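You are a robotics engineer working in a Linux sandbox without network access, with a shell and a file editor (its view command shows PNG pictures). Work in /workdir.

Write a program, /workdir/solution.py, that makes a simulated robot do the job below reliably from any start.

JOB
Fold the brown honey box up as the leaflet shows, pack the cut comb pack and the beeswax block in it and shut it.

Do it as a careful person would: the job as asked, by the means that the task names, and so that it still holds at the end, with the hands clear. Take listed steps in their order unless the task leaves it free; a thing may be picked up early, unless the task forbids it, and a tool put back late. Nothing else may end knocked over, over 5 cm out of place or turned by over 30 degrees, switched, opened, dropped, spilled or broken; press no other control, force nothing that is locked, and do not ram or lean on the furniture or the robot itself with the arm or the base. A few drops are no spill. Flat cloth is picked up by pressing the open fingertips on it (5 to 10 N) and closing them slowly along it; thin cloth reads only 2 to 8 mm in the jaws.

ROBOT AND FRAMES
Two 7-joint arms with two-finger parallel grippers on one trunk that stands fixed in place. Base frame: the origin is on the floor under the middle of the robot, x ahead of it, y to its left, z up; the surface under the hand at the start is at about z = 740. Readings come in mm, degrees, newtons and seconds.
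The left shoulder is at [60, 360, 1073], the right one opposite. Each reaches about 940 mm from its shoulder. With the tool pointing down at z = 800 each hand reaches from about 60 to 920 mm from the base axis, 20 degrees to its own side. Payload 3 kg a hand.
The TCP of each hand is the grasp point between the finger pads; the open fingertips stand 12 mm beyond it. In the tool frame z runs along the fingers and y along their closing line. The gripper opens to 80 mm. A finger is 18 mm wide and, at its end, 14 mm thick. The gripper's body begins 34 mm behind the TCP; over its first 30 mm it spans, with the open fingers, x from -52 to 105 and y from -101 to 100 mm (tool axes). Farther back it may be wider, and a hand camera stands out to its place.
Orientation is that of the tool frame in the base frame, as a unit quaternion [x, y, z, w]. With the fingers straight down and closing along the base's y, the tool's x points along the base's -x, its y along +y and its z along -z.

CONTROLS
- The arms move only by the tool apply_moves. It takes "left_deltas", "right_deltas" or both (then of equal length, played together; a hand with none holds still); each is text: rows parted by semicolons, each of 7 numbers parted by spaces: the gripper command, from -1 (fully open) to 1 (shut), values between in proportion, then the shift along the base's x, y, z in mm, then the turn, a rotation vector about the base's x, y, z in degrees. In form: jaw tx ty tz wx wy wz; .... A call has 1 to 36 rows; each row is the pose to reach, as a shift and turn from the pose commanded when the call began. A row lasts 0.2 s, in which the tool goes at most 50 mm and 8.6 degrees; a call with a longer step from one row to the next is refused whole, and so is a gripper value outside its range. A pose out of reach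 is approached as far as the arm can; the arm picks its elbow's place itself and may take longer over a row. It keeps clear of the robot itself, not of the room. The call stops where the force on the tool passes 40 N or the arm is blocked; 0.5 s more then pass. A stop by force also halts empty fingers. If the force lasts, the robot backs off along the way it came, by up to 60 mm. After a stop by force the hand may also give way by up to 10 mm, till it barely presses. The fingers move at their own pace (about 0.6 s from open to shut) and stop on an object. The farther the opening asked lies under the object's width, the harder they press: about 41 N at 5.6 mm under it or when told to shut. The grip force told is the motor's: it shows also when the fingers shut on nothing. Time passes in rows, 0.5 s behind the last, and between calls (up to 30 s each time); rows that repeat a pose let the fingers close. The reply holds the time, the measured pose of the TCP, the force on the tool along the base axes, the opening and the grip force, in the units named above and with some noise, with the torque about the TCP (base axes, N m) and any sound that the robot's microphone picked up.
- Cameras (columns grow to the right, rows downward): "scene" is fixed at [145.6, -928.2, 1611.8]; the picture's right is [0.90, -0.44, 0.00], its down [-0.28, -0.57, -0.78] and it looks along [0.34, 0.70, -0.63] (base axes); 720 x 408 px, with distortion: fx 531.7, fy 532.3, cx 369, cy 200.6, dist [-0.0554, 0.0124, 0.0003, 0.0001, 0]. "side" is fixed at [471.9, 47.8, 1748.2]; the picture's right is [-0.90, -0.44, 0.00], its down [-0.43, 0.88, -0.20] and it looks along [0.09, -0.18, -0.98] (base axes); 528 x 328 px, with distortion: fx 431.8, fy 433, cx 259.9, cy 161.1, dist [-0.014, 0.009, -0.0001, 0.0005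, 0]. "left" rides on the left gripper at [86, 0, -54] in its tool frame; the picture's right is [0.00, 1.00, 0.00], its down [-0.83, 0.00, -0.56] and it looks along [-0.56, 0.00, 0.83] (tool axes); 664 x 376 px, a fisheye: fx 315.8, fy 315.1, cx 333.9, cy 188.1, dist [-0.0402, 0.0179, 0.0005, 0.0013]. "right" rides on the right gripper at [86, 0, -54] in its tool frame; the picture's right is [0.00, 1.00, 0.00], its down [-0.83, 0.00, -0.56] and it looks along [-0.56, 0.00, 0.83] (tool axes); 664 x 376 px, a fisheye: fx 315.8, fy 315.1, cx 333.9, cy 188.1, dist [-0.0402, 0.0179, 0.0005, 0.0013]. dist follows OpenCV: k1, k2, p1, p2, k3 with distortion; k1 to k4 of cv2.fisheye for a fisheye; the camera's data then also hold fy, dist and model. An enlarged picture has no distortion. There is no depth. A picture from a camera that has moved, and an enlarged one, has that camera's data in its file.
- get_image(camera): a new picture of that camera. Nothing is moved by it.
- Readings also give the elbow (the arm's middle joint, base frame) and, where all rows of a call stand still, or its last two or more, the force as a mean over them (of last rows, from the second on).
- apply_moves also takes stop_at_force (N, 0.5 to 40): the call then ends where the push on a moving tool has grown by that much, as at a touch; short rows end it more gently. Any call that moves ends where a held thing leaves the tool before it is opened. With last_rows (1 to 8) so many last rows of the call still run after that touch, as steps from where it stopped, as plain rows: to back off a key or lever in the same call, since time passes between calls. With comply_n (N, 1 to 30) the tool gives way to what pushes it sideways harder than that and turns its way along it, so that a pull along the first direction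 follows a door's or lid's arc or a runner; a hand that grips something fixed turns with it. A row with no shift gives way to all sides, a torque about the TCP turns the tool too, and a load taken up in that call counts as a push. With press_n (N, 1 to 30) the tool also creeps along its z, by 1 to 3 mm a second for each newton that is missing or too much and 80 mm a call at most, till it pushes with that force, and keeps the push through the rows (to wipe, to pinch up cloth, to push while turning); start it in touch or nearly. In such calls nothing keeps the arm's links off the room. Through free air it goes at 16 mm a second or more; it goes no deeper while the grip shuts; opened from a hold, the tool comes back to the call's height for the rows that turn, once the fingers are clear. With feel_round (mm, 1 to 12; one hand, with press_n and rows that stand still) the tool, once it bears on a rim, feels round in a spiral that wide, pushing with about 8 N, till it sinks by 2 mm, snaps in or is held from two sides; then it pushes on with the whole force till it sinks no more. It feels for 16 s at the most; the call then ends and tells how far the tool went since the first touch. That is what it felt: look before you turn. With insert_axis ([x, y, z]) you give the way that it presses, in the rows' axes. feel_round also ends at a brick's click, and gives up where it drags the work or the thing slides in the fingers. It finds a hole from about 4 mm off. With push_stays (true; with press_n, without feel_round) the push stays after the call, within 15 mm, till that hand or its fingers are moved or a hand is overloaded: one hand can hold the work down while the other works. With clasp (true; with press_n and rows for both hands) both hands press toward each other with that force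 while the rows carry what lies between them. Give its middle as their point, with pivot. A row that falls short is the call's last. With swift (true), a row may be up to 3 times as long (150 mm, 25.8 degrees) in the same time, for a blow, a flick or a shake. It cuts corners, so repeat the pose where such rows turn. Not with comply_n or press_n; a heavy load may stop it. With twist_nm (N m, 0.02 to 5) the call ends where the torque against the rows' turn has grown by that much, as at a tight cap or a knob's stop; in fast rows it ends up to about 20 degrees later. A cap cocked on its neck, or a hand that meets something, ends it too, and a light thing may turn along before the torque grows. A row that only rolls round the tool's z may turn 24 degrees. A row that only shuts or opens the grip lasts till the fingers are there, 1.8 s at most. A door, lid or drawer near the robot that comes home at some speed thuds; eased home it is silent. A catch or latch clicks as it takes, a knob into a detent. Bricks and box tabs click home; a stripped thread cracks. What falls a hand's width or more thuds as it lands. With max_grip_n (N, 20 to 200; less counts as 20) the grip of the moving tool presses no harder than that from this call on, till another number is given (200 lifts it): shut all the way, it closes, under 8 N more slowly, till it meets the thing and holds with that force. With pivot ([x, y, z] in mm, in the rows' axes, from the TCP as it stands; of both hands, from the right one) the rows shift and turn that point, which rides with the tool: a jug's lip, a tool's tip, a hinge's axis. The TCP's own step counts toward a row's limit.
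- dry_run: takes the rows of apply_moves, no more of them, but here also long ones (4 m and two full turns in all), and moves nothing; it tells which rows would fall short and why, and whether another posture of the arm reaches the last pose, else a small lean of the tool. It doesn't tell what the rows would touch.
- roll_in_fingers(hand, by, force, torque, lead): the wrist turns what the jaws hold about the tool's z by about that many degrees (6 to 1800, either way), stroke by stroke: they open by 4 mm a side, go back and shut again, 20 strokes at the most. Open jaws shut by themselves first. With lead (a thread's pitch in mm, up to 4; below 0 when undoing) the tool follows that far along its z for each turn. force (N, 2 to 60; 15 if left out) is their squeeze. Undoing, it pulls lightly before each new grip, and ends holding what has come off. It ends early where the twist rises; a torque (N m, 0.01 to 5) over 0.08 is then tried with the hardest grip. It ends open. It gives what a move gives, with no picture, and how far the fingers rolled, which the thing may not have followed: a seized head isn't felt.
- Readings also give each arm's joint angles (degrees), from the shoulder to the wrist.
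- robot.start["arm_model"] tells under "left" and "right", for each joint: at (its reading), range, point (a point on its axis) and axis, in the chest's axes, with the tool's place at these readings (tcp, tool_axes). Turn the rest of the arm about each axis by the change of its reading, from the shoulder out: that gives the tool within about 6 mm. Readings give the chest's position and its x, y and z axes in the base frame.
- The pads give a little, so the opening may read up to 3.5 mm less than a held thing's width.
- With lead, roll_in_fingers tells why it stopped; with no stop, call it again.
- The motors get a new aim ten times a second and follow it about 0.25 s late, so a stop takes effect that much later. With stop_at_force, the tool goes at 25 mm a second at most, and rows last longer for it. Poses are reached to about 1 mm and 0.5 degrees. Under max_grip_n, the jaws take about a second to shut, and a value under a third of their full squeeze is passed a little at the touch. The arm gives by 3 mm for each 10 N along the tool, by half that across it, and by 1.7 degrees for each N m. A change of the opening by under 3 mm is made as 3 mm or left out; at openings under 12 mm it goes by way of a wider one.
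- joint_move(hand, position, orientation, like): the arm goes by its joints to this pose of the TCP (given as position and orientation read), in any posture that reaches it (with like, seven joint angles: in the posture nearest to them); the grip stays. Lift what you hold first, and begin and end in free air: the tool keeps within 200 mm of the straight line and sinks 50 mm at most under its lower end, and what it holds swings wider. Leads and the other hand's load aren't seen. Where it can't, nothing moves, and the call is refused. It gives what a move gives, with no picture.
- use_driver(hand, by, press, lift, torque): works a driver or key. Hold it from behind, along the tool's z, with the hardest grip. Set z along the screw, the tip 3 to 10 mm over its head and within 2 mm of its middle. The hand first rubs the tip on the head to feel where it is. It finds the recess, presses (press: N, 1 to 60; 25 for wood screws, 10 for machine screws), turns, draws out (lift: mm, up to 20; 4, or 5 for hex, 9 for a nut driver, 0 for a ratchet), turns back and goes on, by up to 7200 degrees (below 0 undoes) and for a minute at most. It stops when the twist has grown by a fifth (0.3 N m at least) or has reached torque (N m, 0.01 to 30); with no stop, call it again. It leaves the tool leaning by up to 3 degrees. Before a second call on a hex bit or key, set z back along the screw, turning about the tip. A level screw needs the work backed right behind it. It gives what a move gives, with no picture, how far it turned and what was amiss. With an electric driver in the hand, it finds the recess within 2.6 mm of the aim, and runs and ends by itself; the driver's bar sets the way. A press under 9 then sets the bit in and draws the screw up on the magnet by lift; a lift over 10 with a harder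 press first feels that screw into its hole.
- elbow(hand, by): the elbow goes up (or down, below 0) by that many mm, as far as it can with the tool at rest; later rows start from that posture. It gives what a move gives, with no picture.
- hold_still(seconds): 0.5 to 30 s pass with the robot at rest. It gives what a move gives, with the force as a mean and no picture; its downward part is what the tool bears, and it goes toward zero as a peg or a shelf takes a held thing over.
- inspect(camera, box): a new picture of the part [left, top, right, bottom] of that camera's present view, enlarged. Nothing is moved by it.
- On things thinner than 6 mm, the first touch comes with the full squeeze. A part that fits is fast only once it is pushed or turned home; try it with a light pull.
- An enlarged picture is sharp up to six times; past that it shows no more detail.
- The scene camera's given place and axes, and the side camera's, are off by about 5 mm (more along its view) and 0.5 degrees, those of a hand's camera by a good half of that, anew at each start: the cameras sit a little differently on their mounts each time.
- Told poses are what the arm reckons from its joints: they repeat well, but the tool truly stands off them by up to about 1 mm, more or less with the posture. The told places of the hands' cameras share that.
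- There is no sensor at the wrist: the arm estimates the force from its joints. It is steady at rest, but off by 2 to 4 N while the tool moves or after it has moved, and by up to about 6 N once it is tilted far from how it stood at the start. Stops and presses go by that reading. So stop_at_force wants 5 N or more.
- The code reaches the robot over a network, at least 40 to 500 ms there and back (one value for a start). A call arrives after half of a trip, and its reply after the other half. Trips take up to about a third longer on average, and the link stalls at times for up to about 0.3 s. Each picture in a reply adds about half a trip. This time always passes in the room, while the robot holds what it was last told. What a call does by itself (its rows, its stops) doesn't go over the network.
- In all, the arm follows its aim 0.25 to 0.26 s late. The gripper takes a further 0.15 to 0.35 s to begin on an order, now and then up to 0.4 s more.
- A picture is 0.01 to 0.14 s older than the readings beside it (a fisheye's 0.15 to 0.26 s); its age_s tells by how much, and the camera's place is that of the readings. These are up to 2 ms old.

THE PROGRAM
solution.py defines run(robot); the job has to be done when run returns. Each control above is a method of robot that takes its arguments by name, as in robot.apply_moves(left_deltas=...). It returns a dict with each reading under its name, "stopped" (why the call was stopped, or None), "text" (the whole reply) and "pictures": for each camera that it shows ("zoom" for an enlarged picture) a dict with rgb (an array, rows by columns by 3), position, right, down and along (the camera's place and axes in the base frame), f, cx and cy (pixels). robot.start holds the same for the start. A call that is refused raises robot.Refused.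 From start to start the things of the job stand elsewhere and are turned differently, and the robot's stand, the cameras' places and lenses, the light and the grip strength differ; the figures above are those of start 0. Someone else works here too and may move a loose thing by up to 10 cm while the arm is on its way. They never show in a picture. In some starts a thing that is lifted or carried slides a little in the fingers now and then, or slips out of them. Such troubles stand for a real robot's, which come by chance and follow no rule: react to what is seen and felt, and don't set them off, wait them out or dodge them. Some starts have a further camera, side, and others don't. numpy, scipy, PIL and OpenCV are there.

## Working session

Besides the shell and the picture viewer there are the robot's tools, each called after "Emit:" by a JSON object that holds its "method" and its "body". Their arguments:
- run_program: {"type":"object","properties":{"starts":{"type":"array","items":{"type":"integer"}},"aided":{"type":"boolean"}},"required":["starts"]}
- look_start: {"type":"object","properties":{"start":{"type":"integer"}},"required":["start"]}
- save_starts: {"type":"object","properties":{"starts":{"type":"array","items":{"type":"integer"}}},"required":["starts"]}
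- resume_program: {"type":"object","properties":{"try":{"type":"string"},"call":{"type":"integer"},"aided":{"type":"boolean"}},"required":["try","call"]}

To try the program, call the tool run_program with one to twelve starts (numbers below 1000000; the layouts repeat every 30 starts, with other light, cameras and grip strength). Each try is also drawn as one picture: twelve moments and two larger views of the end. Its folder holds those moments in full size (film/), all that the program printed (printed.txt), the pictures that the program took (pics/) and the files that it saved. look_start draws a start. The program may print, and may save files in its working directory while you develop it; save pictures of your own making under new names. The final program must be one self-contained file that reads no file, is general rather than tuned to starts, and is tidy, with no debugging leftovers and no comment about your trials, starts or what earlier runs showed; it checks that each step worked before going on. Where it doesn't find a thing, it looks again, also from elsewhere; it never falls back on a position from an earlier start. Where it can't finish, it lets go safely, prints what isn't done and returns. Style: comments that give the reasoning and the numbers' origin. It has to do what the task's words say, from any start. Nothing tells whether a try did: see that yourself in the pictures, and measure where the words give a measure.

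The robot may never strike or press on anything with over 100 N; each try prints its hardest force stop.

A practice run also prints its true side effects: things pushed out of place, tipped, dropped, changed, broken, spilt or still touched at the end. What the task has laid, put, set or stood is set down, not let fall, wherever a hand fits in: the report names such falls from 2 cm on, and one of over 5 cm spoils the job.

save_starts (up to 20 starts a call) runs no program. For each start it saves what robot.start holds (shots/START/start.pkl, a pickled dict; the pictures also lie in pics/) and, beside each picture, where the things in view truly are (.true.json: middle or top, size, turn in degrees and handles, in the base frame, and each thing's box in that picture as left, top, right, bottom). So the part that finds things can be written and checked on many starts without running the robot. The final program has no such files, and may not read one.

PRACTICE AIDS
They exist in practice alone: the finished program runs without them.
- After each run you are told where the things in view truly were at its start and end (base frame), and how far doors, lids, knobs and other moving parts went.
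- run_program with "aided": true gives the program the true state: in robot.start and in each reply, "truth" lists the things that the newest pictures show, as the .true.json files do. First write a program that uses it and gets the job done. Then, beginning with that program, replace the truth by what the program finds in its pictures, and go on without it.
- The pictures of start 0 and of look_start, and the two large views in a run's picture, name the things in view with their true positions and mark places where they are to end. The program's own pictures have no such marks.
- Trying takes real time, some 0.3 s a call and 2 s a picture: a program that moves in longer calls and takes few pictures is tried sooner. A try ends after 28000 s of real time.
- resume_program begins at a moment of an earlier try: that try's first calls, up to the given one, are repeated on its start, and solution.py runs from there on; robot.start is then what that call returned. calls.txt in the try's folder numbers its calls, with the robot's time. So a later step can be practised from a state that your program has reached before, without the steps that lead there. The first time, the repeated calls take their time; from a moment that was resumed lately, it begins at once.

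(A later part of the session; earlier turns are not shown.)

```bash
cd /workdir && wc -l src/*.py && cat src/a_core.py src/c_job.py
```

```text
  187 src/a_core.py
  292 src/b_vision.py
  268 src/c_job.py
  386 src/d_fold.py
  258 src/e_shut.py
 1391 total
"""Folds the honey box from its flat blank, packs the comb pack and the wax block in it and shuts it.

Lengths are in mm, angles in degrees, forces in N. Most places are given in the box's own frame: the
origin lies on the table under the middle of the bottom, Y runs towards the lid, X along the back wall.
A waypoint is (TCP position, tool rotation, finger gap), with a gap of None to leave the fingers alone.
"""
import itertools
import re

import cv2
import numpy as np
from scipy.optimize import brentq
from scipy.spatial.transform import Rotation

HANDS = ("left", "right")
OUTWARD = {"left": 1, "right": -1}
UP = np.array([0.0, 0.0, 1.0])
TABLE = 740.0       # height of the table top
TIP = 12.3          # the fingertips stand this far beyond the TCP
FINGER = 14.0       # thickness of a fingertip along the closing line
CORNER = 9.0        # half the width of a fingertip
GIVE = 0.3          # the arm yields this many mm per N along the tool, so depth sets a pressing force


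class Trouble(Exception):
    """A step cannot go on as planned."""


def cs(angle):
    return np.array([np.cos(np.radians(angle)), np.sin(np.radians(angle))])


def wrap(angle, period=360):
    return (angle + period / 2) % period - period / 2


def turn(axis, angle):
    """Rotation matrix about a unit axis."""
    return cv2.Rodrigues(np.asarray(axis, float) * np.radians(angle))[0]


def steps(first, last, step):
    """Values from just after first up to last, at most one step apart."""
    return np.linspace(first, last, int(abs(last - first) / step) + 2)[1:]


def shifted(waypoint, by, gap=None):
    return waypoint[0] + by, waypoint[1], gap


class Frame:
    """A place on the table and a turn about the vertical."""

    def __init__(self, x, y, yaw):
        self.origin = np.array([x, y, TABLE], float)
        self.yaw = yaw
        self.axes = turn(UP, yaw)

    def vector(self, x, y, z=0.0):
        return self.axes @ [x, y, z]

    def point(self, x, y, z=0.0):
        return self.origin + self.vector(x, y, z)

    def local(self, point):
        return (point - self.origin) @ self.axes

    def tool(self, azimuth, lean=0.0):
        """Fingers down, the hand camera towards azimuth, the wrist leaning towards the camera's side."""
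        return self.axes @ turn(UP, azimuth) @ turn([0, 1, 0], lean) @ np.diag([1.0, -1.0, -1.0])

    def tip(self, x, y, z, azimuth, lean=0.0, gap=None, corner=0):
        """Waypoint with the fingertips' middle at x, y, z; corner +1 or -1 puts their camera-side or far edge there."""
        rotation = self.tool(azimuth, lean)
        return self.point(x, y, z) - rotation @ [corner * CORNER, 0, TIP], rotation, gap


WORLD = Frame(0, 0, 0)


def easy_azimuth(hand, place):
    """The camera azimuth in the middle of the wrist's range (about 160 degrees either way) at that place."""
    return np.degrees(np.arctan2(place[1] - 360 * OUTWARD[hand], place[0] - 60)) + 135 * OUTWARD[hand]


def swing_between(hand, start, goal):
    """Splits the turn between two waypoints into a yaw that avoids the wrist's stop and a remaining rotation vector."""
    first, last = (easy_azimuth(hand, position) + wrap(np.degrees(np.arctan2(rotation[1, 0], rotation[0, 0]))
                                                       - easy_azimuth(hand, position))
                   for position, rotation, _ in (start, goal))
    return last - first, Rotation.from_matrix(turn(UP, first - last) @ goal[1] @ start[1].T).as_rotvec()


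class Arms:
    """Moves the hands along waypoints and keeps the newest readings."""

    def __init__(self, robot):
        self.robot = robot
        self.readings = dict(robot.start)
        self.clicks = 0     # how many have been heard so far
        self.aim = {hand: (*self.pose(hand), self.gap(hand)) for hand in HANDS}

    def pose(self, hand):
        return (np.array(self.readings[hand + "_position"], float),
                Rotation.from_quat(self.readings[hand + "_orientation"]).as_matrix())

    def gap(self, hand):
        return self.readings[hand + "_finger_gap"]

    def grip(self, hand):
        return self.readings[hand + "_finger_force"]

    def push(self, hand):
        """How hard the hand bears down."""
        return self.readings[hand + "_force"][2]

    def call(self, control, **arguments):
        try:
            reply = getattr(self.robot, control)(**arguments)
        except self.robot.Refused as refusal:
            raise Trouble(f"{control} was refused: {refusal}") from refusal
        self.readings.update(reply)
        self.clicks += sum(line.count("click") for line in reply["text"].splitlines() if line.startswith("heard"))
        return reply

    def wait(self, seconds):
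        self.call("hold_still", seconds=seconds)

    def move(self, hand, *path, **options):
        self.move_both({hand: path}, **options)

    def move_both(self, paths, mm=40, deg=8, laden=False, **options):
        """Plays equally long paths together, at most mm and deg per row (0.2 s)."""
        rows = {hand: [self.aim[hand]] for hand in paths}
        per_call = 36
        for goals in zip(*paths.values()):
            legs = [(rows[hand], rows[hand][-1], goal, *swing_between(hand, rows[hand][-1], goal))
                    for hand, goal in zip(paths, goals)]
            angle = max(np.hypot(yaw, np.degrees(np.linalg.norm(tilt))) for *_, yaw, tilt in legs)
            length = max(np.linalg.norm(goal[0] - start[0]) for _, start, goal, *_ in legs)
            count = int(np.ceil(max(1.0, angle / deg, length / mm) - 1e-6))
            if angle > 120:     # keeps each call's rotation vectors under half a turn
                per_call = 20
            for made, start, goal, yaw, tilt in legs:
                made += [(start[0] + t * (goal[0] - start[0]), turn(UP, t * yaw) @ cv2.Rodrigues(t * tilt)[0] @ start[1],
                          start[2] if goal[2] is None else goal[2]) for t in np.arange(1, count + 1) / count]
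        total = len(next(iter(rows.values())))
        for first in range(1, total, per_call):
            self.send({hand: made[first:first + per_call] for hand, made in rows.items()}, laden, options)

    def send(self, rows, laden, options):
        deltas = {}
        for hand, made in rows.items():
            position, rotation, _ = self.aim[hand]
            deltas[hand + "_deltas"] = "; ".join(
                " ".join(f"{value:.3f}" for value in (
                    np.clip(1 - gap / 40, -1, 1), *(p - position),
                    *Rotation.from_matrix(r @ rotation.T).as_rotvec(degrees=True)))
                for p, r, gap in made)
        reply = self.call("apply_moves", **deltas, **options)
        self.aim.update({hand: made[-1] for hand, made in rows.items()})
        intended = dict(self.aim)
        short = [line for line in reply["text"].splitlines() if "out of reach" in line]
        for hand in HANDS:      # after a stop or a row that fell short, the robot counts from where the hand really is
            if reply["stopped"] or any(line.startswith(hand) for line in short):
                self.read_aim(hand)
        slip = re.search(r"row (\d+).*left the tool", reply["stopped"] or "")
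        if slip and not laden:      # card that yields between the fingers is reported like a dropped load
            for hand in set(HANDS) - set(rows):     # the stop also takes the pressure off the other hand
                self.move(hand, intended[hand], mm=1.3)
            self.move_both({hand: made[int(slip[1]) - 1:] for hand, made in rows.items()}, **options)
        elif reply["stopped"] or short:
            raise Trouble(reply["stopped"] or short[0])

    def read_aim(self, hand):
        """Infers what the robot aims at from where the hand is and how far its load has made it yield."""
        position, rotation = self.pose(hand)
        force, axis = np.array(self.readings[hand + "_force"]), rotation[:, 2]
        if np.linalg.norm(force) > 8:       # less may be the estimate's own error
            position = position - GIVE / 2 * (force + (force @ axis) * axis)
        self.aim[hand] = position, rotation, self.aim[hand][2]

    def settle(self, hand):
        """For a hand at rest in free air: drops any difference between our aim and the robot's."""
        (position, rotation), aim = self.pose(hand), self.aim[hand]
        if np.linalg.norm(position - aim[0]) > 1.8 or Rotation.from_matrix(rotation @ aim[1].T).magnitude() > np.radians(0.8):
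            self.aim[hand] = position, rotation, aim[2]


# ---------------------------------------------------------------------------------------------- seeing and checking

REST = {hand: WORLD.tip(420, 330 * OUTWARD[hand], 230, 90 * OUTWARD[hand]) for hand in HANDS}
AWAY = {hand: WORLD.tip(420, 450 * OUTWARD[hand], 230, 90 * OUTWARD[hand]) for hand in HANDS}
REST_JOINTS = [13, -26, -9, 159, -5, 46, -81]      # either arm at rest with its elbow straight above the shoulder
LENS, GAZE = np.array([86.0, 0.0, -54.0]), np.array([-0.47, 0.0, 0.88])     # tool axes; GAZE passes clear of the fingers


def viewpoint(target, azimuth, distance, lean=0):
    rotation = WORLD.tool(azimuth, lean)
    return target - rotation @ (LENS + distance * GAZE), rotation, 80


class Bench:
    """The arms, their cameras and what is known about the box."""

    def __init__(self, robot):
        self.arms = Arms(robot)
        self.move, self.move_both, self.wait = self.arms.move, self.arms.move_both, self.arms.wait
        self.mounts = {hand: np.zeros(6) for hand in HANDS}
        self.state = dict.fromkeys(PLACE + CREASES, 0.0)
        self.holder = None              # the hand that pins the box
        self.near = self.far = None     # x of the table's near edge, and of the nearest thing standing behind

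    @property
    def box(self):
        return frame_of(self.state)

    def view(self, hand, *path):
        """Takes a picture at the end of a path; a repeated last row lets the camera come to rest."""
        if path:
            self.move(hand, *path, path[-1])
            self.arms.settle(hand)
        return View(self.arms.call("get_image", camera=hand)["pictures"][hand], self.mounts[hand])

    def rest(self, *hands):
        """Takes hands from free air to their rest. Wide moves leave an elbow swung aside, where the other arm
        or a joint's end would later stop it, so the arm's posture is restored as well."""
        self.move_both({hand: 2 * [REST[hand]] for hand in hands})
        if self.holder in hands:
            self.holder = None
        for hand in hands:
            self.arms.settle(hand)
            if np.abs(np.subtract(self.arms.readings[hand + "_joint angles"], REST_JOINTS)).max() > 20:
                position, rotation, _ = REST[hand]
                self.arms.call("joint_move", hand=hand, position=position.tolist(), like=REST_JOINTS,
                               orientation=Rotation.from_matrix(rotation).as_quat().tolist())
                self.arms.aim[hand] = position, rotation, self.arms.aim[hand][2]
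                self.arms.settle(hand)

    def overview(self, x=500, y=300):
        """Both halves of the table from above."""
        self.move_both({hand: 2 * [WORLD.tip(x, y * OUTWARD[hand], 300, 90 * OUTWARD[hand], -10, 80)] for hand in HANDS})
        return [self.view(hand) for hand in HANDS]

    def search(self, what, finder):
        """Looks over the whole table, from other places too, until finder(views) gives a result."""
        for x, y in ((500, 300), (420, 220), (600, 400)):
            views = self.overview(x, y)
            found = finder(views)
            if found is not None:
                return found, views
        raise Trouble(f"the {what} is not to be seen")

    def survey(self):
        """Finds the flat blank, calibrates both cameras on it and measures the free part of the table."""
        place, first_views = self.search("blank", find_blank)
        self.state.update(place)
        middle = self.box.point(0, MIDDLE)
        self.move_both({hand: [AWAY[hand]] for hand in HANDS})
        seen = []
        for hand, first in zip(HANDS, first_views):
            # Seen from three sides, a mount error shifts the blank three ways, which tells the two apart.
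            views = [self.view(hand, viewpoint(middle, (90 + swing) * OUTWARD[hand], distance))
                     for swing, distance in ((-60, 340), (0, 280), (70, 340))] + [first]
            self.state, self.mounts[hand], agreeing = fit_box(
                views, self.state, {"x": 15, "y": 15, "yaw": 5}, self.mounts[hand])
            self.move(hand, AWAY[hand])
            if agreeing < 0.7:
                raise Trouble("the pictures of the blank do not agree with each other")
            seen += views
        x, y = np.moveaxis(TABLE_GRID.xy, -1, 0)
        green = np.max([view.sample(view.table, TABLE_GRID.xy) for view in seen], axis=0) > 0.5
        solid = cv2.morphologyEx(green.astype(np.uint8), cv2.MORPH_OPEN, np.ones((11, 11)))     # drops the grass
        self.near = x[0, np.argmax(solid[np.abs(y[:, 0]) < 400].mean(0) > 0.4)]
        known = np.max([view.sample(view.card + view.yellow, TABLE_GRID.xy) for view in seen], axis=0) > 0.5
        foreign = cv2.morphologyEx((~green & ~known).astype(np.uint8), cv2.MORPH_OPEN, np.ones((11, 11))) > 0
        self.far = np.min(x[foreign & (x > self.near + 300) & (np.abs(y) < 330)], initial=900)

    def match(self, views, loose):
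        """Updates the state from the views, trying every angle for the loose creases. False if they don't fit it."""
        middle = self.box.point(0, MIDDLE)[:2]
        grid = Grid(middle - 360, middle + 360, 2)
        layers = [view.card - view.table for view in views]
        spread = {"x": 15, "y": 15, "yaw": 5,
                  **{name: 10 if name in loose else 4 if abs(self.state[name]) > 4 else 0.5 for name in CREASES}}
        slide = [{name: step * np.arange(-8, 9)} for step in (14, 4, 2) for name in PLACE if name != "yaw" or step < 9]
        best, most = None, 0.75
        for moves in ([], slide):   # the second round follows a box that has been moved
            state = climb(views, layers, grid, box_pieces, self.state, moves)
            for _ in range(2):      # the angles tell best once the place is right
                sweep = [{name: np.arange(-20 if "ear" in name else 0, 130, 4) - state[name]} for name in loose]
                if "lid" in loose:      # either of these creases can stand in for the other, so they are tried together
                    sweep = [{name: np.arange(0, 100, 6) - state[name] for name in ("back wall", "lid")}] + sweep
                state, _, agreeing = fit_box(views, climb(views, layers, grid, box_pieces, state, sweep), spread)
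            if agreeing > most:
                best, most = state, agreeing
            if most > 0.85:
                break
        self.state = best or self.state
        return best is not None

    def look(self, hand, viewpoints, *loose):
        """Measures the box from some viewpoints; failing that, from higher up."""
        if self.match([self.view(hand, waypoint) for waypoint in viewpoints], loose):
            return
        self.withdraw()
        self.search("box", lambda views: self.match(views, loose) or None)
        self.rest(*HANDS)

    def above(self, hand, y):
        """A viewpoint straight above the box's middle line, where the tops of all walls show against the table."""
        return viewpoint(self.box.point(0, y), self.box.yaw + 90 * OUTWARD[hand], 300, -12)

    def look_over(self, hand, y, *loose):
        self.look(hand, [self.above(hand, y)], *loose)

    def withdraw(self):
        """Takes both hands to rest. The one that pins the box leaves last, so that the box cannot come along."""
        waiting = sorted(HANDS, key=lambda hand: hand == self.holder)
        for _ in range(6):
            hand = waiting.pop(0)
            try:
                self.draw_out(hand)
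            except Trouble:     # the other hand may be in the way
                waiting.append(hand)
            if not waiting:
                return
        raise Trouble("a hand is caught")

    def draw_out(self, hand):
        """Eases the fingers and backs the hand out along its own axis."""
        position, rotation = self.arms.pose(hand)
        gap = self.arms.gap(hand)
        if position[2] < TABLE + 170:
            here, axis = (position, rotation, None), rotation[:, 2]
            self.move(hand, shifted(here, -3 * axis), shifted(here, -4 * axis, min(80, gap + 25) if gap > 1 else 0),
                      *(shifted(here, -back * axis) for back in (5, 6, 15, 70)), mm=6, max_grip_n=200)
            self.move(hand, shifted(self.arms.aim[hand], 80 * UP))
        self.rest(hand)

    def repeat(self, goal, done, act, recheck, tries=3):
        """Acts until done() holds. An attempt that is cut short is followed by a retreat and by recheck()."""
        for _ in range(tries):
            if done():
                return
            try:
                act()
            except Trouble as trouble:
                print(f"{goal}: {trouble}")
                self.withdraw()
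                recheck()
        if not done():
            raise Trouble(f"no success with {goal}")

    def hold_down(self, hand, y):
        """The fingertips pin the card to the table with about 20 N. They land slowly, as the table is hard."""
        self.holder, azimuth = hand, 90 * OUTWARD[hand]
        self.move(hand, *(self.box.tip(0, y, z, azimuth, gap=80) for z in (70, 6)))
        self.move(hand, self.box.tip(0, y, CARD - 28 * GIVE, azimuth), mm=1.3)

    def lift_off(self, hand, height=70):
        self.move(hand, shifted(self.arms.aim[hand], height * UP))
        self.rest(hand)


# ---------------------------------------------------------------------------------------------- moving the goods

PARK_Y = -400       # the goods wait here, beyond the right hand's lowest moves and short of the table's end
GRIP_Z = 9.0        # fingertip height when gripping the goods: clear of the blank, 8 to 11 mm of pad on their sides


class Porter(Bench):
    """Finds, grips, carries and sets down the comb pack and the wax block."""

    def locate(self, name):
        return self.search(name, lambda views: find_block(name, views))[0]

    def grasp(self, hand, name, place):
        """Grips one of the goods last seen at place, following it if it is moved meanwhile."""
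        width, height = GOODS[name][1:]
        for _ in range(5):
            easy = easy_azimuth(hand, place.origin)
            place = Frame(*place.origin[:2], easy + wrap(place.yaw - easy, 180))
            above = np.linalg.norm(self.arms.pose(hand)[0][:2] - place.origin[:2]) < 30
            path = [place.tip(0, 0, z, 0, gap=80) for z in ([height + 12] if above else [130, height + 12])]
            found = find_block(name, [self.view(hand, *path)]) or find_block(name, [self.view(hand, place.tip(0, 0, 200, 0))])
            if found is None:
                break
            place, last = Frame(*found.origin[:2], place.yaw + wrap(found.yaw - place.yaw, 180)), place
            if np.linalg.norm(place.origin - last.origin) > 12 or abs(place.yaw - last.yaw) > 10:
                continue
            self.move(hand, place.tip(0, 0, height + 8, 0))
            self.move(hand, place.tip(0, 0, GRIP_Z, 0), mm=2, stop_at_force=10)
            self.move(hand, place.tip(0, 0, GRIP_Z, 0, gap=0), max_grip_n=20)
            if abs(self.arms.gap(hand) - width) < 4:
                return place
            self.move(hand, place.tip(0, 0, GRIP_Z, 0, gap=80), place.tip(0, 0, GRIP_Z, 0), place.tip(0, 0, 60, 0))
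        raise Trouble(f"no grip on the {name}")

    def carry(self, hand, name, *path, mm=30):
        """Moves with one of the goods in the hand. If the move is cut short, it is lowered before the hand lets go."""
        def held():
            return self.arms.gap(hand) > GOODS[name][1] - 6

        try:
            self.move(hand, *path, mm=mm, laden=True)
        except Trouble:
            if held():
                above = self.arms.pose(hand)[0][2] - TIP - TABLE - GRIP_Z
                self.move(hand, shifted(self.arms.aim[hand], -above * UP), mm=2, stop_at_force=6)
            raise
        if not held():
            raise Trouble(f"the {name} has slipped out")

    def bring(self, hand, name, place, to, yaw=None):
        """Carries one of the goods to a spot on the table, low enough for a slip to do no harm."""
        self.move_both({each: [AWAY[each]] for each in HANDS if each != hand})
        place = self.grasp(hand, name, place)
        goal = Frame(*to, place.yaw if yaw is None else yaw)
        halfway = Frame(to[0], max(to[1], PARK_Y + 110), goal.yaw)    # enters the parking row square, past the neighbour
        self.carry(hand, name, *(frame.tip(0, 0, GRIP_Z + 12, 0) for frame in (place, halfway, goal)),
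                   goal.tip(0, 0, GRIP_Z + 5, 0))
        self.move(hand, goal.tip(0, 0, GRIP_Z, 0), mm=1.5)
        self.move(hand, goal.tip(0, 0, GRIP_Z, 0, gap=80), max_grip_n=200)
        return find_block(name, [self.view(hand, goal.tip(0, 0, 130, 0))])

    def handover_spot(self):
        """A free spot on the table that both hands reach well."""
        x, y = np.moveaxis(TABLE_GRID.xy, -1, 0)
        taken = TABLE_GRID.paint([piece[:, :2] for piece in box_pieces(self.state)])
        room = cv2.distanceTransform(1 - taken, cv2.DIST_L2, 5) * TABLE_GRID.cell
        room = np.min([room, x - self.near - 20, self.far - 70 - x, np.full(x.shape, 60)], axis=0)
        reach = np.hypot(x - 60, np.abs(y) + 360)
        return TABLE_GRID.xy.reshape(-1, 2)[np.argmax(room - np.abs(reach - 520) / 20)]

    def park(self, name, x):
        """Puts one of the goods on the right, from where the right hand can later pack it without passing the lid."""
        place = self.locate(name)
        within_reach = False

        def act():
            nonlocal place, within_reach
            if within_reach or place.origin[1] < 60:
                place = self.bring("right", name, place, (x, PARK_Y), -90) or self.locate(name)
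            else:
                place = self.bring("left", name, place, self.handover_spot()) or self.locate(name)
                within_reach = True

        def recheck():
            nonlocal place, within_reach
            place, within_reach = self.locate(name), False

        self.repeat(f"setting the {name} aside", lambda: np.linalg.norm(place.origin[:2] - [x, PARK_Y]) < 25,
                    act, recheck, tries=6)
        return place
```

```bash
cd /workdir && cat src/d_fold.py
```

```text
# ---------------------------------------------------------------------------------------------- folding

def spring_back(angle):
    """Where a crease comes to rest after it was held at an angle for some seconds (measured on this card)."""
    return 0.6 * (angle - 14) + 5


class Crease:
    """A crease lying on the table, and the hand poses that curl the panel beyond it up.

    No finger gets under flat card. So the inner finger pins the card some way back from the crease, the outer
    pad grips the panel's cut edge by friction, and the hand rolls about the inner finger while it closes."""

    def __init__(self, box, x, y, outward, azimuth, width):
        self.hinge, self.outward, self.width = box.point(x, y), box.vector(*outward), width
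        self.upright = box.tool(azimuth)
        # Seen from well behind the crease, each degree moves the panel's edge by most of a millimetre.
        self.lookout = viewpoint(self.hinge - 140 * self.outward, box.yaw + azimuth, 260, -5)

    def tips(self, out, z, gap):
        """Upright hand with the outer pad that far out from the crease."""
        return self.hinge + (out - gap / 2) * self.outward + (z + TIP) * UP, self.upright, gap

    def pose(self, roll, gap, back, z, asked=None):
        """Hand rolled about the inner fingertip's outer edge, which stands back from the crease at height z."""
        rolled = turn(np.cross(self.outward, UP), roll)
        pivot = self.hinge - back * self.outward + z * UP
        return (pivot + rolled @ ((FINGER + gap / 2) * self.outward + TIP * UP), rolled @ self.upright,
                gap if asked is None else asked)

    def gap_at(self, angle, roll, back):
        """The opening at which the outer pad just touches the panel's edge."""
        return np.dot([self.width, CARD / 2], cs(angle - roll)) + back * cs(roll)[0] - FINGER

    def curl(self, first, last, back, most_roll):
        """(angle, roll, gap) along a stroke. The edge keeps its spot on the pad until the roll reaches its limit,
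        then slides up it; once the panel has passed the finger's direction, the fingertip pushes on its face."""
        spot = max(self.width * cs(first)[1] - 1, 0)
        for angle in steps(first, last, 3):
            if angle > 90 + most_roll:
                cos, sin = cs(angle)
                radius = back * cs(most_roll)[1]
                x, z = back + radius * cos + CARD / 2 * sin, radius * sin - CARD / 2 * (cos + 1)
                yield angle, np.degrees(np.arctan2(z, x)), np.hypot(x, z) - FINGER
            else:
                roll = most_roll if angle >= 100 else min(most_roll, brentq(
                    lambda r: self.width * cs(angle - r)[1] - back * cs(r)[1] - spot, -20, 60))
                yield angle, roll, self.gap_at(angle, roll, back)


PIN_Z = -8.0    # aimed height of the pinning finger: 11 mm under the card's top, which gives 20 to 25 N


class Folder(Porter):
    """The folds of the leaflet."""

    def bite(self, hand, crease, angle, back):
        """Pins the card and squeezes the panel's edge with 10 to 20 N. Returns the opening asked and the roll."""
        gap = crease.gap_at(angle, 0, back)
        # The outer tip skims the table, the inner one hovers, and the pad nudges the card into line.
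        # Fingers that slide while they press would set off the force stop.
        skim = -np.degrees(6.5 / (gap + 2 * FINGER))
        self.move(hand, crease.tips(45, 110, gap), *(crease.pose(skim, gap, back - 5, z) for z in (50, 12)))
        self.move(hand, crease.pose(skim, gap, back - 5, 5.3), mm=1.2)
        crease.hinge = crease.hinge - 3.5 * crease.outward
        self.move(hand, crease.pose(skim, gap, back, 5.3), mm=1.5)
        roll = -np.degrees(1.45 / gap) if angle < 4 else -0.5      # keeps the pad down past a flat edge
        self.move(hand, crease.pose(roll, gap, back, 0.5), crease.pose(roll, gap, back, PIN_Z + 2), mm=1.5)
        crease.hinge = crease.hinge + np.clip((self.arms.push(hand) - 18) * GIVE, -2, 3) * UP
        self.move(hand, crease.pose(roll, gap, back, PIN_Z), mm=1.5)
        for asked in (gap - 5.5, gap - 9):
            self.move(hand, crease.pose(roll, gap, back, PIN_Z, asked))
            if self.arms.grip(hand) > 6:
                break
        return asked, roll

    def stroke(self, hand, crease, angle, last, back, most_roll, hold=3):
        """Curls a panel from its present angle up to last, holds it there and lets it spring back."""
        if angle < 60:
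            asked, first_roll = self.bite(hand, crease, angle, back)
        else:   # a standing panel is simply pushed over
            self.move(hand, crease.tips(40, 110, 70), crease.pose(0, 70, back, 70),
                      *(crease.pose(20, 62, back, z) for z in (20, 6)))
            self.move(hand, crease.pose(20, 62, back, -5), mm=1.5)
            asked, first_roll, angle = 62, 0, min(angle, 80)
        path = list(crease.curl(angle, last, back, most_roll))
        forth = []
        for reached, roll, gap in path:
            wanted = gap - np.interp(reached, [40, 90], [5.5, 1.5])     # less squeeze once the edge has to slide
            z = PIN_Z - np.interp(roll, [0, 6], [0, 1.5]) + np.interp(reached, [30, 60], [0, 2.5])
            forth.append(crease.pose(roll + first_roll * np.clip(1 - roll / 5, 0, 1), gap, back, z,
                                     asked if reached < 25 and wanted > asked - 2 else min(asked, wanted)))
        self.move(hand, *forth)
        self.wait(hold)
        if last > 90:   # let go while bent this far, the panel would fling the whole card along
            self.move(hand, *(crease.pose(max(roll, 20), gap, back, -5)
                              for reached, roll, gap in path[::-2] if reached > spring_back(last) - 8))
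        end = self.arms.aim[hand]
        self.move(hand, shifted(end, 18 * UP), mm=3)
        self.move(hand, shifted(end, 50 * UP + 12 * crease.outward, 80), crease.tips(45, 110, 80))

    # Step 2: the sides.

    def side_crease(self, sign, azimuth):
        return Crease(self.box, sign * HALF_X, 0, (sign, 0), azimuth, WALL)

    def lift_side(self, sign, azimuth=-90):
        """Curls a side up until its edge stands above the pads, so that the fingers can close on it."""
        name = SIDE_NAMES[sign] + " side"

        def recheck():
            self.look("right", [self.side_crease(sign, azimuth).lookout], name)

        def act():
            # From flat the pad holds only the edge's lowest millimetres, so a short stroke comes first.
            last, back, hold = (32, 30, 0.5) if self.state[name] < 6 else (75, 44, 3)
            self.stroke("right", self.side_crease(sign, azimuth), self.state[name], last, back, 31, hold)
            self.state[name] = spring_back(last)
            recheck()

        recheck()
        self.repeat(f"lifting the {name}", lambda: self.state[name] > 32, act, recheck, tries=9)

    def clamp_side(self, sign, azimuth):
        """Shuts the fingers on a raised side, just above the bottom, which sets it upright and makes it a handle."""
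        crease = self.side_crease(sign, azimuth)
        self.move("right", crease.tips(42, 100, 80), crease.tips(42, 9, 80))
        self.move("right", crease.tips(42, 3.8, 80), mm=1.5)
        self.move("right", *2 * [crease.tips(2, 3.8, 0)], max_grip_n=20)
        if not 1.5 < self.arms.gap("right") < 6:
            raise Trouble("the side is not between the fingers")
        self.move("right", crease.tips(2, 7, 0), mm=1.5)    # so that the inner finger does not drag the card on opening

    def release_side(self, sign, azimuth):
        name = SIDE_NAMES[sign] + " side"
        self.move("right", shifted(self.arms.aim["right"], 0, gap=80), max_grip_n=200)
        self.move("right", shifted(self.arms.aim["right"], 90 * UP))
        self.state[name] = spring_back(90)
        self.look("right", [self.side_crease(sign, azimuth).lookout], name)

    def bring_blank(self, work):
        """Raises one side and slides the blank by it to the work place, lid to the left."""
        sign = min((1, -1), key=lambda s: self.box.point(s * HALF_X, 0) @ [1, 0.3, 0])    # away from the leaflet
        name = SIDE_NAMES[sign] + " side"

        def grip_azimuth():
            # A turn beyond the wrist's range begins with the hand the other way round and takes two grips.
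            return -90 if -125 < wrap(self.box.yaw) < 105 else 90 - 360 * (wrap(self.box.yaw) > 0)

        def act():
            azimuth = grip_azimuth()
            self.lift_side(sign, azimuth)
            self.clamp_side(sign, azimuth)
            yaw, middle = wrap(self.box.yaw), self.box.point(0, MIDDLE)[:2]
            last_yaw = 0 if azimuth == -90 else yaw - 75 * np.sign(yaw)
            end = work.point(0, MIDDLE)[:2]
            swing_x = min(end[0], self.far - SWEEP - 25) if abs(yaw) > 10 else end[0]
            stations = [(min(swing_x, middle[0]), middle[1], yaw), (swing_x, end[1], yaw),
                        *((swing_x, end[1], angle) for angle in steps(yaw, last_yaw, 6))]
            if last_yaw == 0:
                stations.append((*end, 0))
            path = []
            for x, y, angle in stations:
                place = Frame(*Frame(x, y, angle).point(0, -MIDDLE)[:2], angle)
                path.append(place.tip(sign * (HALF_X + 2), 0, 7, azimuth))
            self.move("right", *path, mm=25, laden=True)
            self.state.update(x=place.origin[0], y=place.origin[1], yaw=last_yaw)
            self.release_side(sign, azimuth)

        self.rest(*HANDS)
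        self.move("left", AWAY["left"])
        self.repeat("bringing the blank to the work place",
                    lambda: np.linalg.norm(self.box.origin - work.origin) < 20 and abs(wrap(self.box.yaw)) < 6,
                    act, lambda: self.look("right", [self.side_crease(sign, grip_azimuth()).lookout], name), tries=5)

    def fold_sides(self):
        for sign in sorted(SIDE_NAMES, key=lambda s: -self.state[SIDE_NAMES[s] + " side"]):     # the raised one first
            self.fold_side(sign)

    def fold_side(self, sign):
        """Bends a side far over the bottom, so that it springs back to upright."""
        name = SIDE_NAMES[sign] + " side"
        last = 160

        def act():
            nonlocal last
            if self.state[name] < 45:
                self.lift_side(sign)
                self.clamp_side(sign, -90)
                self.release_side(sign, -90)
            crease = self.side_crease(sign, -90)

            def pushing(angle):     # the fingertip on the side's outer face, 35 mm from the crease
                cos, sin = cs(angle)
                return crease.tips(35 * cos + CARD / 2 * sin, 35 * sin + CARD / 2 * (1 - cos), 60)

            self.move("right", crease.tips(42, 100, 60))
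            self.hold_down("left", 150)
            self.move("right", crease.tips(42, 12, 60))
            self.move("right", *(crease.tips(out, z, 60) for out, z in ((28, 20), (15, 29), (2, 35))),
                      *map(pushing, steps(90, last, 4)), mm=5)
            self.wait(5)
            self.move("right", *map(pushing, steps(last, 85, 10)), crease.tips(20, 35, 60), crease.tips(20, 70, 60), mm=8)
            self.lift_off("left")
            self.state[name] = 88
            for ear in ("front ear", "back ear"):   # they meet the flat walls and are bent back a little
                self.state[f"{SIDE_NAMES[sign]} {ear}"] = -10
            self.look_over("right", 10, name)
            last = min(172, last + (90 - self.state[name]) / 0.6)

        self.rest(*HANDS)
        self.repeat(f"folding the {name}", lambda: self.state[name] > 84, act, lambda: self.look_over("right", 10, name),
                    tries=5)

    # Step 3: the ears.

    def lift_front_edge(self):
        """Raises the far end of the front wall for a finger to get under; once the ears are in, the hand has no room."""
        def crease():
            return Crease(self.box, 0, ROLL_Y, (0, -1), -180, 45)

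        def recheck():
            self.look("right", [crease().lookout], "inner wall")

        def act():
            angle = self.state["inner wall"]
            self.stroke("right", crease(), angle if angle > 4 else 0, 60 if angle < 10 else 70, 38, 31)
            self.state["inner wall"] = spring_back(55)
            recheck()

        recheck()
        self.repeat("lifting the front edge", lambda: self.state["inner wall"] > 20, act, recheck, tries=7)

    def fold_ears(self, end):
        """Sweeps both ears of one end (-1 front, 1 back) in to 145 degrees, while the other hand pins the other end."""
        hand, holder, length, part = ("right", "left", 56, "front ear") if end < 0 else ("left", "right", 49, "back ear")
        names = {sign: f"{side} {part}" for sign, side in SIDE_NAMES.items()}

        def pushing(sign, angle):
            cos, sin = cs(angle)
            if angle <= 90:
                # With the pad's corner, low down: a push high up would tip the side and wedge the ear on the card.
                radius = length - 20
                x, z, gap = 77 - radius * sin + CARD / 2 * cos - 22, 7, 44
            else:   # with the back of the shut fingers, which are 20 mm thick at the ear's top
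                radius = length - np.interp(angle, [91, 120], [28, 16])
                x, z, gap = np.interp(angle, [90, 150], [79, 82]) - radius * sin + CARD / 2 * cos - 20, 16, 0
            y = EAR_Y + radius * cos + CARD / 2 * sin + CORNER + 0.5
            return self.box.tip(sign * x, end * y, z, 90 * OUTWARD[hand], gap=gap)

        def recheck():
            self.look_over(hand, 10 * end, *names.values())

        def act():
            self.move(hand, self.box.tip(0, end * 100, 120, 90 * OUTWARD[hand], gap=44))
            self.hold_down(holder, -end * 130)
            for sign, name in names.items():
                if self.state[name] > 65:
                    continue
                first = self.state[name] - 22
                self.move(hand, *(shifted(pushing(sign, first), z * UP, 44) for z in (60, 4)), mm=25)
                self.move(hand, *(pushing(sign, angle) for angle in (first, *steps(first, 90, 15), 91, 105, 120, 132, 145)), mm=5)
                self.wait(4)
                # Back along the arc: rising with the ear still pressing on them, the fingers would pull the side open.
                clear = shifted(pushing(sign, 91), self.box.vector(0, end * 9))
                self.move(hand, *(pushing(sign, angle) for angle in (132, 120, 105)), clear, shifted(clear, 50 * UP), mm=10)
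                self.state[name] = spring_back(145)
            self.lift_off(holder)
            recheck()

        self.rest(*HANDS)
        recheck()
        self.repeat(f"folding the {part}s", lambda: min(self.state[name] for name in names.values()) > 65, act, recheck,
                    tries=4)
        self.rest(hand)

    # Steps 4 and 5: the double front wall.

    def raise_front(self):
        """Gets under the front edge with the shut fingers and sweeps the wall up and its end over the ears."""
        box = self.box

        def pushing(y, z, lean):
            return box.tip(0, y, z, -90, lean, 0, corner=-1)

        self.move("right", pushing(-170, 90, 10), pushing(-170, 12, 14), mm=25)
        self.holder = "left"
        self.move("left", *(box.tip(0, 42, z, 90, 12, 50) for z in (80, 12)), mm=25)
        self.move("left", box.tip(0, 42, -4, 90, 12), mm=1.3)
        self.move("right", *(pushing(*step) for step in (
            (-155, 10, 14), (-143, 16, 14), (-130, 30, 16), (-112, 48, 20), (-90, 58, 22), (-62, 63, 22),
            (-42, 62, 22), (-28, 55, 20), (-20, 46, 18))), mm=5)
        self.wait(6)
        self.move("right", pushing(-35, 70, 20), pushing(-80, 90, 20), pushing(-120, 100, 10), mm=8)
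        self.lift_off("left", 85)
        self.state.update({"front wall": 60, "wall top": 26, "inner wall": 28})

    def lock_front(self):
        """Rolls the inner wall down between the fingers and presses its tabs into the slots."""
        box = self.box

        def pinch(y, z, tilt, gap, asked=None, lean=0):
            # y and z place the lower edge of the pad inside the box; tilt leans the hand back over the outer one.
            rotation = turn(box.vector(1, 0), tilt) @ box.tool(-180, lean)
            middle = box.point(0, *([y, z] - gap / 2 * cs(tilt)))
            return middle - TIP * rotation[:, 2], rotation, gap if asked is None else asked

        self.move("right", pinch(-110, 130, 0, 40))
        self.hold_down("left", 160)
        # The outer pad goes low and stands the wall up before the inner one turns the wall's end down over the ears.
        self.move("right", pinch(-105, 64, 40, 40))
        self.move("right", *(pinch(*step) for step in ((-70, 64, 40, 40), (-50, 63, 40, 40), (-34, 61, 40, 40))), mm=4)
        for step in ((-28, 56, 29, 40), (-25, 49, 20, 40), (-24, 42, 17, 40), (-25, 33, 13, 40), (-30, 25, 8, 34),
                     (-36, 19, 5, 28), (-45, 14, 2, 19), (-50, 17, 0, 13)):
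            self.move("right", pinch(*step), mm=3)
        self.state.update({"front wall": 90, "wall top": 82, "inner wall": 98})
        # Leaning sideways brings the palm onto the wall's top, while the pads keep the tabs over their slots.
        self.move("right", pinch(-50, 17, 0, 13, lean=-20), deg=4)
        for z in (12, 10, 8, 6):
            self.move("right", pinch(-50, z, 0, 13, lean=-20), mm=1)
            if self.arms.push("right") > 12:
                break
        position, rotation, _ = pinch(-53.3, z, 0, 9.5, lean=-20)
        self.move("right", (position, rotation, 0), max_grip_n=20)
        # The pads' friction would take up a straight push. Rolling about them levers the palm down instead.
        for roll in range(2, 22, 2):
            position = position + np.clip((self.arms.push("right") - 21) * GIVE, -0.7, 2) * UP
            self.move("right", (position, turn(box.vector(0, 1), roll) @ rotation, 0), deg=1)
            if self.arms.clicks >= 2:   # takes the strain off first, or the box jumps when the pads let go
                self.move("right", (position + 2 * UP, turn(box.vector(0, 1), max(roll - 6, 0)) @ rotation, 0), deg=1)
                break
        self.move("right", shifted(self.arms.aim["right"], 0, gap=20), max_grip_n=200)
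        self.move("right", pinch(-43, 27, 0, 30, lean=-30), pinch(-43, 90, 0, 30), mm=10)
        self.lift_off("left")

    def fold_front(self):
        def recheck():
            self.look_over("right", -20, "front wall")
            if self.state["front wall"] < 80 and self.state["wall top"] > 60:   # the wall has unrolled again
                self.state.update({"wall top": 35, "inner wall": 65})
                recheck()

        def act():
            if self.state["front wall"] < 40:
                self.raise_front()
            else:
                self.lock_front()
            recheck()

        self.arms.clicks = 0    # each of the two tabs clicks as it goes home
        self.repeat("locking the front wall", lambda: self.arms.clicks >= 2 and self.state["front wall"] > 84,
                    act, recheck, tries=7)

    # Step 7: the lid's wings and flap.

    def fold_lid_part(self, name, goal, least):
        """Creases a wing or the flap, with the lid lying on the table, so that it comes to rest near goal."""
        last = (goal - 5) / 0.6 + (10 if name != "flap" else 11)

        def crease():
            if name == "flap":
                return Crease(self.box, 0, FLAP_Y, (0, 1), 180, 34)
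            sign = 1 if name == "right wing" else -1
            return Crease(self.box, sign * WING_X, 172, (sign, 0), 90, 35)

        def recheck():
            self.look("left", [crease().lookout], name)

        def act():
            nonlocal last
            angle = self.state[name]
            if angle < 12:
                self.stroke("left", crease(), angle if angle > 5 else 0, 42, 34, 30, 0.5)
                self.state[name] = spring_back(42)
                recheck()
                return
            # On the wings the hand stays close and flat, or its body would push the other wing down.
            self.stroke("left", crease(), angle, last, *((52, 30) if name == "flap" else (46, 26)), hold=4)
            self.state[name] = goal
            recheck()
            last = min(164, last + max(goal - self.state[name], 0) / 0.6)

        recheck()
        self.repeat(f"folding the {name}", lambda: self.state[name] > least, act, recheck, tries=9)
```

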